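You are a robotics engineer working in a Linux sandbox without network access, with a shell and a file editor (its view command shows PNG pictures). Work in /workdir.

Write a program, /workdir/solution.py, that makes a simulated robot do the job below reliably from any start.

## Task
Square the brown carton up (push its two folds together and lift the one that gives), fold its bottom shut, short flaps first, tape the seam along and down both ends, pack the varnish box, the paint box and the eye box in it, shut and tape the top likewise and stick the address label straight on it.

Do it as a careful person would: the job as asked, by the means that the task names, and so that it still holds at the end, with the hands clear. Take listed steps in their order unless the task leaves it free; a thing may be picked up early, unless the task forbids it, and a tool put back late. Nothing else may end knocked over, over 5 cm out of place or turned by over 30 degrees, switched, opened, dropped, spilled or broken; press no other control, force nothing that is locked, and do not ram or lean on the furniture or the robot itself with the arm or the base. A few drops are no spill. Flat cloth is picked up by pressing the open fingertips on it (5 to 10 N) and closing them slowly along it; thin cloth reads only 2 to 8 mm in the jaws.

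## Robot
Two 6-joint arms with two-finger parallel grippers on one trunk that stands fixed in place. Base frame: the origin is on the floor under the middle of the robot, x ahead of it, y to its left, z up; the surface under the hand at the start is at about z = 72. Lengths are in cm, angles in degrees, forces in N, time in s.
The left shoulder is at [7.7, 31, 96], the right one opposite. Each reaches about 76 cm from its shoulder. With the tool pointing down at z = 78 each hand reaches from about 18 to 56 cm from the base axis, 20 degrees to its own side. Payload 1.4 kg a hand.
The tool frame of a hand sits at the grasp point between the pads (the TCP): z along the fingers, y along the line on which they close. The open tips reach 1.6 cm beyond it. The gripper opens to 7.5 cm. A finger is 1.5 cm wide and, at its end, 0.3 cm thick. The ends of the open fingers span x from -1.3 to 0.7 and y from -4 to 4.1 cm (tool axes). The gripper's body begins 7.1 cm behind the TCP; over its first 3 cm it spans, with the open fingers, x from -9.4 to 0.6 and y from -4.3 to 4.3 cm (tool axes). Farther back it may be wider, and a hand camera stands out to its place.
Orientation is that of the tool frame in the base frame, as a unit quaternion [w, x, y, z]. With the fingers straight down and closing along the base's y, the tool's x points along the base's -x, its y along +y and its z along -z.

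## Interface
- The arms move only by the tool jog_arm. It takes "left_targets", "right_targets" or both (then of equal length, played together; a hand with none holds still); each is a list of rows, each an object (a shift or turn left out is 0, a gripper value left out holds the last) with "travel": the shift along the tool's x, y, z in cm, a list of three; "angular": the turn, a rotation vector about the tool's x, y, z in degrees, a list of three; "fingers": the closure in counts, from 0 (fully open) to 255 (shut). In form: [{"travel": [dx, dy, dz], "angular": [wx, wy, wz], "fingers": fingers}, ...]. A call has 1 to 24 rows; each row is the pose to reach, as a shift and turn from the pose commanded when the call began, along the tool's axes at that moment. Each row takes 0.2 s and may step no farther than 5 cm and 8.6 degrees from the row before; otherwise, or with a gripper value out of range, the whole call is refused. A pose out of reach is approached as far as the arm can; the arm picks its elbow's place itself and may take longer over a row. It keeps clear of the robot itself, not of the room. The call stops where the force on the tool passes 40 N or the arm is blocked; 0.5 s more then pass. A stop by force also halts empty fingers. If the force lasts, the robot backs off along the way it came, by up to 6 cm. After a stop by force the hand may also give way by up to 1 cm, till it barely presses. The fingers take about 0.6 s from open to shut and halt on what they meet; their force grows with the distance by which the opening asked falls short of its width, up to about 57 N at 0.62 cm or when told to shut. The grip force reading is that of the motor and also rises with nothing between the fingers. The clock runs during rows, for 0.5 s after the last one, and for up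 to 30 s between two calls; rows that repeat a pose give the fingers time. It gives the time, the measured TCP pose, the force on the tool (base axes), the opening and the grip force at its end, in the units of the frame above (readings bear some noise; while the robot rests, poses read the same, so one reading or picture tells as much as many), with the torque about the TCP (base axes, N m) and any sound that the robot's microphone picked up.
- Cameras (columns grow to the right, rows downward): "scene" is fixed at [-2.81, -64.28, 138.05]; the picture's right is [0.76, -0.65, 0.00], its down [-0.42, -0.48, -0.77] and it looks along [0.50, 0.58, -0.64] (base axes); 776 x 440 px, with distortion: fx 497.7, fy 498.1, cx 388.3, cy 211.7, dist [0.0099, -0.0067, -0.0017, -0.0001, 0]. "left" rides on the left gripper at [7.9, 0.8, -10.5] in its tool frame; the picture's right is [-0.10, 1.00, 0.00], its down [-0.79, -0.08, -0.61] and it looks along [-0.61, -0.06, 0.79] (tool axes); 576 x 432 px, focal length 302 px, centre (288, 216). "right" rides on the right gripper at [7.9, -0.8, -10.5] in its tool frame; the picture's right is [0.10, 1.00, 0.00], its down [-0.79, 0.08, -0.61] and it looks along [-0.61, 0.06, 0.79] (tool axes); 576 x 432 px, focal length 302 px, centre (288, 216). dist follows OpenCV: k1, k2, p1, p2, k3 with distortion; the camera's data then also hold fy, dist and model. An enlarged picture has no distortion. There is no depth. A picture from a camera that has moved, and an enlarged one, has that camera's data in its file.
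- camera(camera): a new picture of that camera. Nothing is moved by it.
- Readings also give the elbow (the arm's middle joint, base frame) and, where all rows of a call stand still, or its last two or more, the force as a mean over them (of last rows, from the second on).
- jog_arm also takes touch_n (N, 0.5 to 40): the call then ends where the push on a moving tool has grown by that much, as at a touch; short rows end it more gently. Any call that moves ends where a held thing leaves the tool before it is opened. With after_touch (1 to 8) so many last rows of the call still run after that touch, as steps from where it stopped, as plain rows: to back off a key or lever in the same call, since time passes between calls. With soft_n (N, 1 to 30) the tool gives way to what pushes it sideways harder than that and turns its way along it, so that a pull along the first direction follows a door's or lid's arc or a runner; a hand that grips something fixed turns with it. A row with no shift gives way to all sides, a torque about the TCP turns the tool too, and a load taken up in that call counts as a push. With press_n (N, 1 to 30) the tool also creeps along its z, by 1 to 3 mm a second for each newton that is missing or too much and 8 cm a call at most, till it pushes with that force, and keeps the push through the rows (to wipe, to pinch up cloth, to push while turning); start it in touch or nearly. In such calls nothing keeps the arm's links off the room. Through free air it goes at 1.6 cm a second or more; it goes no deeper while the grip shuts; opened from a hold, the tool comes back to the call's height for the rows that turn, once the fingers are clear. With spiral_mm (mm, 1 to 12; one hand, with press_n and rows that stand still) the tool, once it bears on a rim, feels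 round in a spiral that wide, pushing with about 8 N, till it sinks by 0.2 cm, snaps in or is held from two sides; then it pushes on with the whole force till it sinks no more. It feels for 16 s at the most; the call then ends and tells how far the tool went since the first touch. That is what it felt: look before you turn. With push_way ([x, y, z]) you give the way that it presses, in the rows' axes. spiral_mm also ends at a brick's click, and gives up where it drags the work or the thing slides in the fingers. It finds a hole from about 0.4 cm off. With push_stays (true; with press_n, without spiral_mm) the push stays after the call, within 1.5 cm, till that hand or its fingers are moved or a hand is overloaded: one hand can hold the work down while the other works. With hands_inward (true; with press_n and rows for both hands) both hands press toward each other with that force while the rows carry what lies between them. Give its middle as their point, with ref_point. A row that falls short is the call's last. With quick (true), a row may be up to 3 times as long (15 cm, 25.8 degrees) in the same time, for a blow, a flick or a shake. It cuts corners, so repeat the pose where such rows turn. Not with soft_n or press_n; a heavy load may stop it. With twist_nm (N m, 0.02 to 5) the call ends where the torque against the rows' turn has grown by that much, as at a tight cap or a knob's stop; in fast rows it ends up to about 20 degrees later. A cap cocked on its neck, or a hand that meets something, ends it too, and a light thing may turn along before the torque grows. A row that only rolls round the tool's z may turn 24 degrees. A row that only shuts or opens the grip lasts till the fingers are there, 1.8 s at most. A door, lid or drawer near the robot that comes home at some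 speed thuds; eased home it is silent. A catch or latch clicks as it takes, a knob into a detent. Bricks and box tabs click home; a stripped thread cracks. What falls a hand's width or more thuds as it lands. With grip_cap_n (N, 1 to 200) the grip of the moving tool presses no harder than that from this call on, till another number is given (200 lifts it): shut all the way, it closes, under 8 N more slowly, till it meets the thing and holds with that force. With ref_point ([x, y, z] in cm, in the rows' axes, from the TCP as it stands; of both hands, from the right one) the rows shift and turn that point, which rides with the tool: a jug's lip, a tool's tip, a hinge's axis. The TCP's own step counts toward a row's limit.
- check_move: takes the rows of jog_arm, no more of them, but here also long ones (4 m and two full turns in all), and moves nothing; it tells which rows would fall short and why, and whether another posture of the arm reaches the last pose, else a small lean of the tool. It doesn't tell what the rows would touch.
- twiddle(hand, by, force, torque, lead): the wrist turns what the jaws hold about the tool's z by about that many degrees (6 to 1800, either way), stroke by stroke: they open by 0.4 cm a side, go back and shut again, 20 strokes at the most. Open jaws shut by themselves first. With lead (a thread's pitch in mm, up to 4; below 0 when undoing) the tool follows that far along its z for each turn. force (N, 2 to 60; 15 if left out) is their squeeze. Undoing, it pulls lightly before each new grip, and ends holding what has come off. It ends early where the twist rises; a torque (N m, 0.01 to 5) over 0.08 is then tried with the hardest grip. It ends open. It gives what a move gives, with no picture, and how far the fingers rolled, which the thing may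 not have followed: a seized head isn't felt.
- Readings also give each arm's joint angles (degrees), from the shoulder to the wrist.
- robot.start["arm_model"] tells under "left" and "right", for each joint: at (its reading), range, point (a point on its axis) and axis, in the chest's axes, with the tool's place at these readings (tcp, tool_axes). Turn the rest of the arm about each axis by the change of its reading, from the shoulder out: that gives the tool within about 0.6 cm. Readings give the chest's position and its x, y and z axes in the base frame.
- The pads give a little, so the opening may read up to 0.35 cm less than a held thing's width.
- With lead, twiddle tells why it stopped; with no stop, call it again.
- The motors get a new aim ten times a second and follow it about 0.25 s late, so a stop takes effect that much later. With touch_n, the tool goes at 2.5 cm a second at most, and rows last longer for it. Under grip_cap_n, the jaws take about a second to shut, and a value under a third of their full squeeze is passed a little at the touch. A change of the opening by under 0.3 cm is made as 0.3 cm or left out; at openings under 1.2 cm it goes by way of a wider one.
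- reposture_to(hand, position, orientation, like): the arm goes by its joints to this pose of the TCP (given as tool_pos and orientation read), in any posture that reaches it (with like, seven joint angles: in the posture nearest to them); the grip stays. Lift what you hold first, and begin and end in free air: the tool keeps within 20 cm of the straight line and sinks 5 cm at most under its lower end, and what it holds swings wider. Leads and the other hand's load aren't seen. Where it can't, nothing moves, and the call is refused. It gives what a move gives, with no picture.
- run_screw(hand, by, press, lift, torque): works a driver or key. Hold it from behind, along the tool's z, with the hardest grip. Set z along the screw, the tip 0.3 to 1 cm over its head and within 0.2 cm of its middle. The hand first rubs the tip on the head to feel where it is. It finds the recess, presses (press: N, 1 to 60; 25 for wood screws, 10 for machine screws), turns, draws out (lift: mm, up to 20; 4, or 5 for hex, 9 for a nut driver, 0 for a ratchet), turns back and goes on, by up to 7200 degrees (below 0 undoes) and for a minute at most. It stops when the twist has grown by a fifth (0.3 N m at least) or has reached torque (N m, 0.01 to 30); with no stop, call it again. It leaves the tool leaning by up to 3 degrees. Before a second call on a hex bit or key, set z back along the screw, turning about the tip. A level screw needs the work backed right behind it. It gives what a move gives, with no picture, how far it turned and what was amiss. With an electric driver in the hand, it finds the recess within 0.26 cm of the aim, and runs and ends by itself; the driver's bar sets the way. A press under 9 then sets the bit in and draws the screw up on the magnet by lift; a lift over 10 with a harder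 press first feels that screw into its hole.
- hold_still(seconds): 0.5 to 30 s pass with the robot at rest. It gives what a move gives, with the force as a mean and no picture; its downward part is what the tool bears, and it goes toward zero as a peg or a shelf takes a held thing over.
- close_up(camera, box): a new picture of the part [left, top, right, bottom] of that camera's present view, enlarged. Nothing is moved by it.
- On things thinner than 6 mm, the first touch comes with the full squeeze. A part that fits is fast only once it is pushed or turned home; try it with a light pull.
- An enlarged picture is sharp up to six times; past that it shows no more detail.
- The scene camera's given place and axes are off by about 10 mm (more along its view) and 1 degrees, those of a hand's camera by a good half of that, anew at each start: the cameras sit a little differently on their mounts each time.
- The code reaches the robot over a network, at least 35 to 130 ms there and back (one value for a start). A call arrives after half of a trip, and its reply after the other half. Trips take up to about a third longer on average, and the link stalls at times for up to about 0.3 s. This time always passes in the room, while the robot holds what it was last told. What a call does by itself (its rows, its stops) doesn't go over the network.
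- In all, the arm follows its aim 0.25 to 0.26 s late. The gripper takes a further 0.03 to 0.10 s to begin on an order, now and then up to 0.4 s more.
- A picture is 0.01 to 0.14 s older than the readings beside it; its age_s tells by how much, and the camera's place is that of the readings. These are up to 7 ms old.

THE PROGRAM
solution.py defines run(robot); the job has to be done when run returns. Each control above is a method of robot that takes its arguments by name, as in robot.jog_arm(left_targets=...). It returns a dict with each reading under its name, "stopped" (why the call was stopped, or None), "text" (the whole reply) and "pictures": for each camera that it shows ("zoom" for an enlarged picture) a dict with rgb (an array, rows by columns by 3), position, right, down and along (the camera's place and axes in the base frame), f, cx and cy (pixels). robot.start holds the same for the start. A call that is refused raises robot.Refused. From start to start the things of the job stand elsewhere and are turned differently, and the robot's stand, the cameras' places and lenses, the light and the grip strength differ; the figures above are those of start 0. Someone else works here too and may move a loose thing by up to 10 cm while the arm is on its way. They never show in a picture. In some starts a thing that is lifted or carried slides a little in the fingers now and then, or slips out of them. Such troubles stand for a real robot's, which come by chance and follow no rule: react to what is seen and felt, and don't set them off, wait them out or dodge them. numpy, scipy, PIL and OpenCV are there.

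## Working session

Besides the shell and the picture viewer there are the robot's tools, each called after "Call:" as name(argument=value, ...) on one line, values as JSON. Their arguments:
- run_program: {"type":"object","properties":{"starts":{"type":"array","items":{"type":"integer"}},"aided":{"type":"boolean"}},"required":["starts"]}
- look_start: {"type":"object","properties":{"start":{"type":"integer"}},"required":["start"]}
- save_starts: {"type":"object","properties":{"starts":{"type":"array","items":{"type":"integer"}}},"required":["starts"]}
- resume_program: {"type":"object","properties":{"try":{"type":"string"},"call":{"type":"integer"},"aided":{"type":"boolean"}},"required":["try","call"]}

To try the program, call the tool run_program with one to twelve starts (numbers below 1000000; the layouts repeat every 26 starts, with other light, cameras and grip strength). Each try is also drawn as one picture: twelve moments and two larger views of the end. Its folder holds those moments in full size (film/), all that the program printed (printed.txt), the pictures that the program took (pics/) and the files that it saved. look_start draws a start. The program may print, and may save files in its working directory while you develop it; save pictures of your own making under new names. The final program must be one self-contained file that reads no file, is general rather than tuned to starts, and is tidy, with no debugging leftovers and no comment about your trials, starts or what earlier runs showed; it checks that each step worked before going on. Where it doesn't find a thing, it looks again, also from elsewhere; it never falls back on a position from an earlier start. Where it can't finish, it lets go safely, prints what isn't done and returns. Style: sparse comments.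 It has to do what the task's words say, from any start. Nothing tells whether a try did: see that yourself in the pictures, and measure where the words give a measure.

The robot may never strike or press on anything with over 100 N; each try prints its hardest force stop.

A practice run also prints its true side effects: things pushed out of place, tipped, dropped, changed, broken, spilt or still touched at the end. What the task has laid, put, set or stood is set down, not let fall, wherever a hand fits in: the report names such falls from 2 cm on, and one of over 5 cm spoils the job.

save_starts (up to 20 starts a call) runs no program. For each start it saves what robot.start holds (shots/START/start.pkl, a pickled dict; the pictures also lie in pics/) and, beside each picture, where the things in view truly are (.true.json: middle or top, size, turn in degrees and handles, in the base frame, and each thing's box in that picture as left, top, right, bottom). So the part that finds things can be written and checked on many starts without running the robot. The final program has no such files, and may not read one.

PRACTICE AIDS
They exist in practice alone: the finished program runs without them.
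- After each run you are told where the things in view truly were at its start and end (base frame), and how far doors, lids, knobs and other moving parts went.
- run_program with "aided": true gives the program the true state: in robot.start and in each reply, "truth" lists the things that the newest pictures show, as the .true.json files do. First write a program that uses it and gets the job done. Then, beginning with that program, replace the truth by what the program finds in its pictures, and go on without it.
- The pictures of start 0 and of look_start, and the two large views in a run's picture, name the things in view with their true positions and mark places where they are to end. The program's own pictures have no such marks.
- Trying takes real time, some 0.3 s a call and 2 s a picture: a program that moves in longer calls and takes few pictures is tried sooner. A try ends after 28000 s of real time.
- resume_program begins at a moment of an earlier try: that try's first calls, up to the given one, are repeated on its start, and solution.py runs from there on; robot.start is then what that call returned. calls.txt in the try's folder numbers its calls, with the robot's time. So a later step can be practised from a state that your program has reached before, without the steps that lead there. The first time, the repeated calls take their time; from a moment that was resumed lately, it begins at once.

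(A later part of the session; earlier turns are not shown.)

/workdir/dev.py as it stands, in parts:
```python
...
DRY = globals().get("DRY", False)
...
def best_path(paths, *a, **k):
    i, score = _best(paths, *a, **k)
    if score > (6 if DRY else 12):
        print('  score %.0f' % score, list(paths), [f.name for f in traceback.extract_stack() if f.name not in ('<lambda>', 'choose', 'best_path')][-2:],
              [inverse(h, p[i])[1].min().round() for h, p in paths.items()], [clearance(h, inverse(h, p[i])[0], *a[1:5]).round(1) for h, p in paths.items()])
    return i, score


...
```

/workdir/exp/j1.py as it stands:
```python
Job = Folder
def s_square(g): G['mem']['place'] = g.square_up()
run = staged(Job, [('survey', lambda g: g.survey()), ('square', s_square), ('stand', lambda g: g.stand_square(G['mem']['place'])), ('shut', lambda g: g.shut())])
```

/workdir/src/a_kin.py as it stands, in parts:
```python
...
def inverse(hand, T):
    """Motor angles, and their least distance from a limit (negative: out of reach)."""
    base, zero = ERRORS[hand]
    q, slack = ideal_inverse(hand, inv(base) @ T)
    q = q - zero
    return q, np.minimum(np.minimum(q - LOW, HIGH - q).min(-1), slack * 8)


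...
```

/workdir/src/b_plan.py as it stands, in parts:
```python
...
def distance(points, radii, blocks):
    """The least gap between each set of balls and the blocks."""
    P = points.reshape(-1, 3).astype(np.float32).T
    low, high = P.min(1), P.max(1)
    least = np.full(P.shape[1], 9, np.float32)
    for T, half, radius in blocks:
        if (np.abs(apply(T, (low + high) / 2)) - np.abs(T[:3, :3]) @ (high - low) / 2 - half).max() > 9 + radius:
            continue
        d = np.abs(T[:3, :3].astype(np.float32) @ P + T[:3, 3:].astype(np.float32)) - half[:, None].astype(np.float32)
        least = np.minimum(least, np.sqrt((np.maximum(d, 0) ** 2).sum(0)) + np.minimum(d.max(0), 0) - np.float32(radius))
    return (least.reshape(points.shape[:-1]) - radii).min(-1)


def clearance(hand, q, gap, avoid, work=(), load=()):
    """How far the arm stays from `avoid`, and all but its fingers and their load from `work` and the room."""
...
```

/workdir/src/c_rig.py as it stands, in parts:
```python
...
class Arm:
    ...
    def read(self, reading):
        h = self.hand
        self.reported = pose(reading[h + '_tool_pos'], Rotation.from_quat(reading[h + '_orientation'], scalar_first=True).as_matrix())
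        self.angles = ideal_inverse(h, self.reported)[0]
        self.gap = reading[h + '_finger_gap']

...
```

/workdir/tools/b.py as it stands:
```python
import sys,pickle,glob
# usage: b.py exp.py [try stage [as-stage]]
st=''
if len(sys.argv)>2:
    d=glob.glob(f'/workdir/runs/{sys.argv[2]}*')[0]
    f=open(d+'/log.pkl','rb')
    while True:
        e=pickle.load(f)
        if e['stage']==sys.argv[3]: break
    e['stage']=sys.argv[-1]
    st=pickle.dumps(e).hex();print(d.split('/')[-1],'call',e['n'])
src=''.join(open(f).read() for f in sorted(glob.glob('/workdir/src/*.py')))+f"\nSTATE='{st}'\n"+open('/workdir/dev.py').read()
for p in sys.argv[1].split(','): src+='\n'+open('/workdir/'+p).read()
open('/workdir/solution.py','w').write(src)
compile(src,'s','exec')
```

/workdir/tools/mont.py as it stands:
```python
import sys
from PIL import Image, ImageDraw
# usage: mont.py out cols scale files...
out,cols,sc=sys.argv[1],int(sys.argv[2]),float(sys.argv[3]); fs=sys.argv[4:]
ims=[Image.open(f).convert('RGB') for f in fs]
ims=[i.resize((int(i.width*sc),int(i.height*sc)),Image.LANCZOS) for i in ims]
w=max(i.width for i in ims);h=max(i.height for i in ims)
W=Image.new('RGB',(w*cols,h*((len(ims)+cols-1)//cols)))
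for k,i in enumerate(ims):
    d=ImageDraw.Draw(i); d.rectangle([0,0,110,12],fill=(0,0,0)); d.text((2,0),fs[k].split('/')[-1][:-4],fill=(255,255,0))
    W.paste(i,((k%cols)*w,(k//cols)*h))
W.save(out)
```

```bash
cd /workdir; python3 - <<'E'
p='src/b_plan.py';s=open(p).read()
s=s.replace("np.full(P.shape[1], 9, np.float32)","np.full(P.shape[1], 10, np.float32)").replace("- half).max() > 9 + radius","- half).max() > 10 + radius")
open(p,'w').write(s)
p='dev.py';s=open(p).read()
s=s.replace("[inverse(h, p[i])[1].min().round() for h, p in paths.items()], [clearance(h, inverse(h, p[i])[0], *a[1:5]).round(1) for h, p in paths.items()])",
"*[int(inverse(h, p[i])[1].min()) for h, p in paths.items()], *[clearance(h, inverse(h, p[i])[0], *a[1:5]).round(1) for h, p in paths.items()],\n              *['z', next(iter(paths.values()))[i][0, :3, 2], 'x', next(iter(paths.values()))[i][0, :3, 0]] * DRY)")
open(p,'w').write(s)
E
python3 tools/b.py exp/j1.py && time python3 tools/dry.py all | cut -c1-170 > /tmp/o.txt; grep -c . /tmp/o.txt; grep -v "plan_backing\|plan_fold" /tmp/o.txt | head -120
```

```text
163
--- 0 calls 56 rows 415 pics 9 cpu 1
  score 33 ['left', 'right'] ['square_up', 'opening_place'] 9 9 [ 1.6 -0.1  1.8] [1.3 5.4 5.4 0.9] z [-0.19 -0.4  -0.9 ] x [-0.86  0.51 -0.05]
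  score 14 ['left'] ['f', 'pick'] 54 [2.6 0.8 3.6 2.2] z [ 0.2  -0.28 -0.94] x [-0.55  0.76 -0.34]
32 > drag_flat [39.1 -2.5]
HALT Halt('the left hand cannot reach its work') [('s_square', 1596), ('square_up', 1287), ('open_flat', 1267), ('line', 433), ('follow', 406), ('command', 375)]
--- 1 calls 145 rows 991 pics 31 cpu 5
  score 6 ['right'] ['views_of', 'gaze'] 5 [5.4] z [ 0.49  0.08 -0.87] x [ 0.1  -0.99 -0.03]
  score 6 ['right'] ['views_of', 'gaze'] 5 [5.4] z [ 0.49  0.08 -0.87] x [ 0.1  -0.99 -0.03]
--- 2 calls 29 rows 242 pics 7 cpu 1
  score 31 ['left', 'right'] ['square_up', 'opening_place'] 4 2 [5.4 3.9 1.8] [4.2 5.4 5.4 1.8] z [ 0.2  -0.39 -0.9 ] x [-0.93 -0.36 -0.05]
21 > drag_flat [ 43.7 -12.3]
HALT Halt('the right hand cannot reach its work') [('s_square', 1596), ('square_up', 1287), ('open_flat', 1245), ('bring', 961), ('travel', 1470), ('travel', 451), ('foll
--- 3 calls 146 rows 1124 pics 29 cpu 5
  score 12 ['left'] ['f', 'pick'] 2 [2.1 0.7 3.2 1.8] z [ 0.02 -0.17 -0.98] x [-0.1   0.98 -0.17]
11 > drag_flat [ 44.8 -15. ]
--- 4 calls 142 rows 1031 pics 29 cpu 5
  score 7 ['left', 'right'] ['square_up', 'opening_place'] 6 6 [1.5 1.5 1.8] [0.8 5.4 5.4 1.8] z [ 0.05 -0.44 -0.9 ] x [-1.   -0.02 -0.05]
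10 > drag_flat [ 34.8 -19. ]
  score 10 ['right'] ['f', 'carry'] 1 [0.1 5.4 5.4 5.4 5.4 5.4 0.1 5.4] z [ 0.67  0.72 -0.19] x [-0.28  0.   -0.96]
--- 5 calls 54 rows 336 pics 10 cpu 1
  score 7 ['left', 'right'] ['square_up', 'opening_place'] 20 19 [1.5 1.6 1.8] [1.7 5.4 5.4 1.8] z [ 0.04 -0.44 -0.9 ] x [-1.    0.01 -0.05]
  score 6 ['left'] ['f', 'pick'] 9 [4.  1.6 4.6 3.1] z [-0.05 -0.34 -0.94] x [ 0.15  0.93 -0.34]
21 > drag_flat [ 38.8 -24.5]
  score 234 ['right'] ['f', 'carry'] -8 [0.7 5.4 5.4 5.4 5.4 5.4 0.7 5.4] z [ 0.86  0.44 -0.24] x [-0.28  0.01 -0.96]
HALT Halt('the right hand cannot reach its work') [('stand_square', 1295), ('carry', 1165), ('choose', 443)]
--- 6 calls 165 rows 1199 pics 33 cpu 5
31 > drag_flat [ 44.1 -27.9]
--- 7 calls 52 rows 314 pics 10 cpu 1
  score 7 ['left', 'right'] ['square_up', 'opening_place'] 14 21 [2.  1.9 1.8] [2.  5.4 5.4 1.8] z [ 0.07 -0.44 -0.9 ] x [-1.   -0.06 -0.05]
20 > drag_flat [ 43.9 -14.1]
  score 225 ['right'] ['f', 'carry'] -5 [0.7 5.4 5.4 5.4 5.4 5.4 0.7 5.4] z [ 0.83  0.5  -0.24] x [-0.28 -0.01 -0.96]
HALT Halt('the right hand cannot reach its work') [('stand_square', 1295), ('carry', 1165), ('choose', 443)]
--- 8 calls 152 rows 1175 pics 31 cpu 5
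  score 54 ['left'] ['f', 'pick'] 19 [ 0.4 -2.6  4.   0.6] z [ 0.  0. -1.] x [0. 1. 0.]
20 > drag_flat [ 39.8 -23. ]
  score 6 ['right'] ['views_of', 'gaze'] 5 [5.2] z [ 0.49  0.08 -0.87] x [ 0.1  -0.99 -0.03]
  score 6 ['right'] ['views_of', 'gaze'] 5 [5.2] z [ 0.49  0.08 -0.87] x [ 0.1  -0.99 -0.03]
  score 6 ['right'] ['views_of', 'gaze'] 5 [5.2] z [ 0.49  0.08 -0.87] x [ 0.1  -0.99 -0.03]
  score 6 ['right'] ['views_of', 'gaze'] 5 [5.2] z [ 0.49  0.08 -0.87] x [ 0.1  -0.99 -0.03]
--- 9 calls 0 rows 0 pics 0 cpu 0
  score 40 ['left', 'right'] ['square_up', 'opening_place'] 6 17 [ 1.9 -1.  -0.1] [2.  5.4 2.8 1.8] z [-0.19 -0.4  -0.9 ] x [-0.86  0.51 -0.05]
  score 200 ['left'] ['f', 'pick'] 36 [5.4 5.4 5.4 5.4] z [ 0.  0. -1.] x [-0.07 -1.    0.  ]
HALT Halt('the left hand cannot reach its work') [('s_square', 1596), ('square_up', 1281), ('clear', 1135), ('shift_box', 1124), ('shift', 1118), ('pick', 1078), ('choose
--- 10 calls 65 rows 455 pics 12 cpu 2
  score 7 ['left', 'right'] ['square_up', 'opening_place'] 12 8 [2.5 5.4 1.8] [1.6 5.4 5.4 1.8] z [ 0.04 -0.44 -0.9 ] x [-1.    0.01 -0.05]
  score 7 ['left'] ['f', 'pick'] 18 [5.4 2.4 3.  2.3] z [ 0.1   0.33 -0.94] x [-0.27 -0.9  -0.34]
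  score 10 ['left'] ['f', 'pick'] 7 [5.4 2.5 4.  2.4] z [ 0.01  0.17 -0.98] x [-0.05 -0.98 -0.17]
33 > drag_flat [ 41.4 -10.4]
  score 214 ['right'] ['f', 'carry'] -2 [1.2 5.4 5.4 5.4 5.4 5.4 1.2 5.4] z [ 0.74  0.62 -0.26] x [-0.34  0.01 -0.94]
HALT Halt('the right hand cannot reach its work') [('stand_square', 1295), ('carry', 1165), ('choose', 443)]
--- 11 calls 155 rows 1194 pics 31 cpu 5
  score 7 ['left', 'right'] ['square_up', 'opening_place'] 11 21 [5.4 5.4 0.8] [1.8 5.4 5.4 1.8] z [ 0.14 -0.42 -0.9 ] x [-0.97 -0.23 -0.05]
  score 22 ['left'] ['f', 'pick'] 8 [ 0.5 -0.5  5.3  2.7] z [ 0.  0. -1.] x [-0.16  0.99  0.  ]
21 > drag_flat [ 37.8 -20.7]
  score 7 ['right'] ['views_of', 'gaze'] 4 [4.7] z [ 0.5   0.04 -0.87] x [ 0.52 -0.81  0.26]
  score 6 ['right'] ['views_of', 'gaze'] 4 [4.7] z [ 0.5   0.04 -0.87] x [ 0.52 -0.81  0.26]
  score 7 ['right'] ['views_of', 'gaze'] 4 [4.7] z [ 0.5   0.04 -0.87] x [ 0.52 -0.81  0.26]
  score 7 ['right'] ['views_of', 'gaze'] 4 [4.7] z [ 0.5   0.04 -0.87] x [ 0.52 -0.81  0.26]
  score 7 ['right'] ['views_of', 'gaze'] 4 [4.7] z [ 0.5   0.04 -0.87] x [ 0.52 -0.81  0.26]
  score 7 ['right'] ['views_of', 'gaze'] 4 [4.7] z [ 0.5   0.04 -0.87] x [ 0.52 -0.81  0.26]
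  score 7 ['right'] ['views_of', 'gaze'] 4 [4.7] z [ 0.5   0.04 -0.87] x [ 0.52 -0.81  0.26]
--- 12 calls 155 rows 1154 pics 31 cpu 5
  score 6 ['left', 'right'] ['square_up', 'opening_place'] 15 20 [5.4 5.4 1.8] [1.3 5.4 5.4 1.8] z [ 0.06 -0.44 -0.9 ] x [-1.   -0.04 -0.05]
20 > drag_flat [ 40.3 -20.2]
--- 13 calls 142 rows 1050 pics 29 cpu 5
  score 9 ['left', 'right'] ['square_up', 'opening_place'] 7 24 [5.4 5.4 1.8] [0.1 5.4 5.4 1.8] z [ 0.13 -0.42 -0.9 ] x [-0.98 -0.2  -0.05]
10 > drag_flat [ 39.6 -17.1]
--- 14 calls 21 rows 171 pics 4 cpu 1
  score 27 ['left', 'right'] ['square_up', 'opening_place'] 18 17 [3.5 1.3 1.8] [5.4 5.4 5.4 1.8] z [-0.01 -0.44 -0.9 ] x [-0.99  0.12 -0.05]
  score 38 ['left'] ['f', 'pick'] 37 [ 4.3  1.6 -0.4 -0.9] z [ 0.   -0.5  -0.87] x [-0.    0.87 -0.5 ]
  score 8 ['left'] ['f', 'pick'] 42 [2.5 1.2 1.8 1.2] z [ 0.3   0.4  -0.87] x [-0.52 -0.69 -0.5 ]
  score 200 ['left'] ['f', 'pick'] 37 [5.4 4.4 5.4 5.4] z [ 0.  0. -1.] x [-0.  1.  0.]
HALT Halt('the left hand cannot reach its work') [('s_square', 1596), ('square_up', 1281), ('clear', 1135), ('shift_box', 1124), ('shift', 1118), ('pick', 1078), ('choose
--- 15 calls 52 rows 294 pics 10 cpu 1
20 > drag_flat [ 47.  -20.9]
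  score 216 ['right'] ['f', 'carry'] 0 [-0.3  5.4  5.4  5.4  5.4  5.4 -0.3  5.4] z [ 0.8   0.57 -0.17] x [-0.21 -0.   -0.98]
HALT Halt('the right hand cannot reach its work') [('stand_square', 1295), ('carry', 1165), ('choose', 443)]
--- 16 calls 154 rows 1142 pics 31 cpu 5
  score 8 ['left'] ['f', 'pick'] 19 [4.  1.2 3.9 1.4] z [ 0.  0. -1.] x [-1.   -0.07  0.  ]
20 > drag_flat [ 45.6 -18.5]
--- 17 calls 155 rows 1180 pics 31 cpu 5
21 > drag_flat [ 38.3 -26.3]
  score 6 ['right'] ['views_of', 'gaze'] 4 [5.3] z [ 0.5   0.04 -0.87] x [ 0.52 -0.81  0.26]
  score 6 ['right'] ['views_of', 'gaze'] 4 [5.3] z [ 0.5   0.04 -0.87] x [ 0.52 -0.81  0.26]
  score 6 ['right'] ['views_of', 'gaze'] 6 [4.9] z [ 0.49  0.08 -0.87] x [ 0.1  -0.99 -0.03]
  score 6 ['right'] ['views_of', 'gaze'] 4 [5.3] z [ 0.5   0.04 -0.87] x [ 0.52 -0.81  0.26]
--- 18 calls 151 rows 1149 pics 31 cpu 5
  score 26 ['left', 'right'] ['square_up', 'opening_place'] 6 13 [ 4.5  5.4 -1.7] [-0.1  5.4  5.4  1.8] z [ 0.23 -0.37 -0.9 ] x [-0.9  -0.44 -0.05]
  score 10 ['left'] ['f', 'pick'] 44 [3.4 1.5 2.2 1.3] z [ 0.13 -0.12 -0.98] x [-0.73  0.66 -0.17]
--- 19 calls 151 rows 1103 pics 31 cpu 5
--- 20 calls 155 rows 1141 pics 31 cpu 5
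20 > drag_flat [ 44.3 -13.7]
--- 21 calls 144 rows 1057 pics 29 cpu 5
  score 10 ['left', 'right'] ['square_up', 'opening_place'] 7 8 [1.2 3.6 1.8] [-0.1  5.4  5.4  1.8] z [ 0.05 -0.44 -0.9 ] x [-1.   -0.02 -0.05]
  score 16 ['left'] ['f', 'pick'] 6 [ 0.8 -0.1  3.9  2.1] z [ 0.  0. -1.] x [-0.99  0.12  0.  ]
11 > drag_flat [ 35.8 -19. ]
  score 10 ['right'] ['f', 'carry'] 1 [0.1 5.4 5.4 5.4 5.4 5.4 0.1 5.4] z [ 0.67  0.72 -0.19] x [-0.28  0.   -0.96]
--- 22 calls 49 rows 294 pics 10 cpu 1
  score 13 ['left'] ['f', 'pick'] 9 [0.9 0.3 4.4 1.5] z [ 0.02 -0.17 -0.98] x [ 0.14 -0.98  0.17]
  score 218 ['right'] ['f', 'carry'] -1 [-0.3  5.4  5.4  5.4  5.4  5.4 -0.3  5.4] z [ 0.79  0.59 -0.17] x [-0.21 -0.01 -0.98]
HALT Halt('the right hand cannot reach its work') [('stand_square', 1295), ('carry', 1165), ('choose', 443)]
--- 23 calls 44 rows 272 pics 8 cpu 1
  score 8 ['left', 'right'] ['square_up', 'opening_place'] 18 8 [0.9 0.6 1.8] [1.  5.4 5.4 1.8] z [ 0.02 -0.44 -0.9 ] x [-1.    0.05 -0.05]
  score 26 ['left'] ['f', 'pick'] 31 [ 1.1 -0.2  3.2  0. ] z [-0.04 -0.17 -0.98] x [-0.22 -0.96  0.17]
10 > drag_flat [41.7 -3.2]
  score 251 ['right'] ['f', 'carry'] -12 [1.7 5.4 5.4 5.4 5.4 5.4 1.7 5.4] z [ 0.86  0.41 -0.3 ] x [-0.34  0.02 -0.94]
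HALT Halt('the right hand cannot reach its work') [('stand_square', 1295), ('carry', 1165), ('choose', 443)]
--- 24 calls 154 rows 1166 pics 31 cpu 5
  score 22 ['left', 'right'] ['square_up', 'opening_place'] 9 5 [ 5.3  5.4 -1.2] [2.8 5.4 5.4 1.8] z [ 0.23 -0.37 -0.9 ] x [-0.9  -0.44 -0.05]
21 > drag_flat [ 40.5 -13.8]
--- 25 calls 153 rows 1197 pics 31 cpu 5
21 > drag_flat [ 34.8 -23. ]
  score 6 ['right'] ['views_of', 'gaze'] 5 [5.2] z [ 0.49  0.08 -0.87] x [ 0.1  -0.99 -0.03]
  score 6 ['right'] ['views_of', 'gaze'] 5 [5.2] z [ 0.49  0.08 -0.87] x [ 0.1  -0.99 -0.03]
  score 6 ['right'] ['views_of', 'gaze'] 5 [5.2] z [ 0.49  0.08 -0.87] x [ 0.1  -0.99 -0.03]
  score 6 ['right'] ['views_of', 'gaze'] 5 [5.2] z [ 0.49  0.08 -0.87] x [ 0.1  -0.99 -0.03]
real	0m51.221s
user	1m39.060s
sys	0m1.630s
```

```bash
cd /workdir; python3 tools/mont.py /tmp/m.png 2 1.0 $(ls runs/054_start30/pics/*zoom.png | head -2) $(ls runs/032_start30/film/*.png | sed -n '2p;4p'); ls runs/032_start30/film | head -20
```

```text
00_20s.png
01_31s.png
02_39s.png
03_43s.png
04_47s.png
05_50s.png
06_55s.png
07_63s.png
08_78s.png
09_87s.png
10_90s.png
11_96s.png
```

View /tmp/m.png

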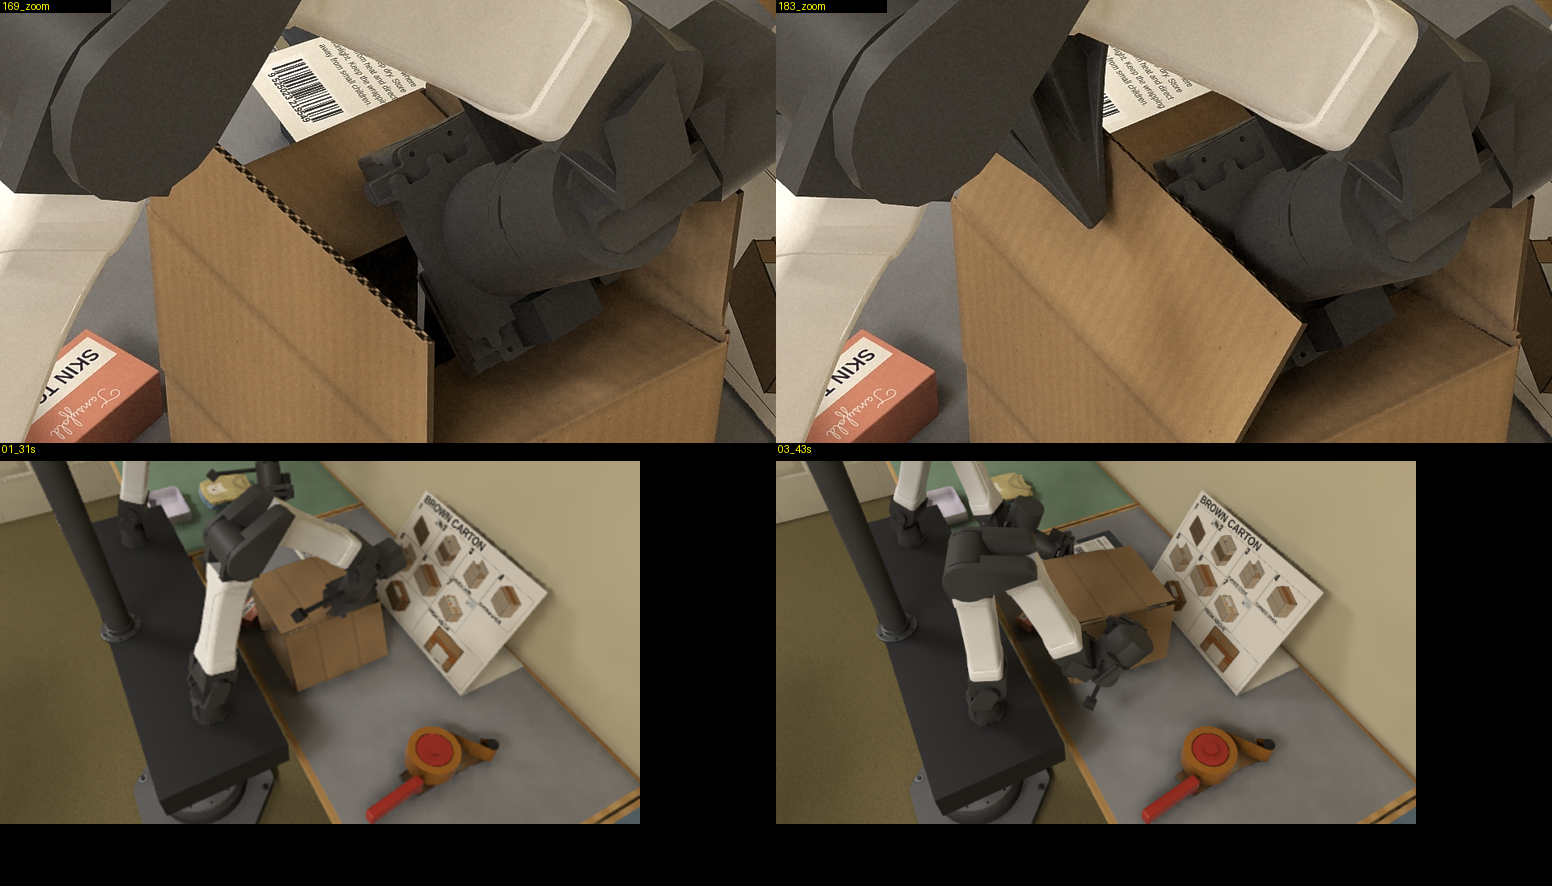

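```bash
cd /workdir && wc -l src/*.py dev.py tools/*
```

```text
  187 src/a_kin.py
  130 src/b_plan.py
  139 src/c_rig.py
  150 src/d_sight.py
  302 src/e_fit.py
  130 src/f_world.py
  137 src/g_move.py
  216 src/h_fold.py
  200 dev.py
   15 tools/b.py
   43 tools/dry.py
   12 tools/mont.py
   46 tools/ns.py
    4 tools/r.sh
   41 tools/reach.py
    4 tools/truth.pkl
   62 tools/views.py
   33 tools/vt.py
 1851 total
```

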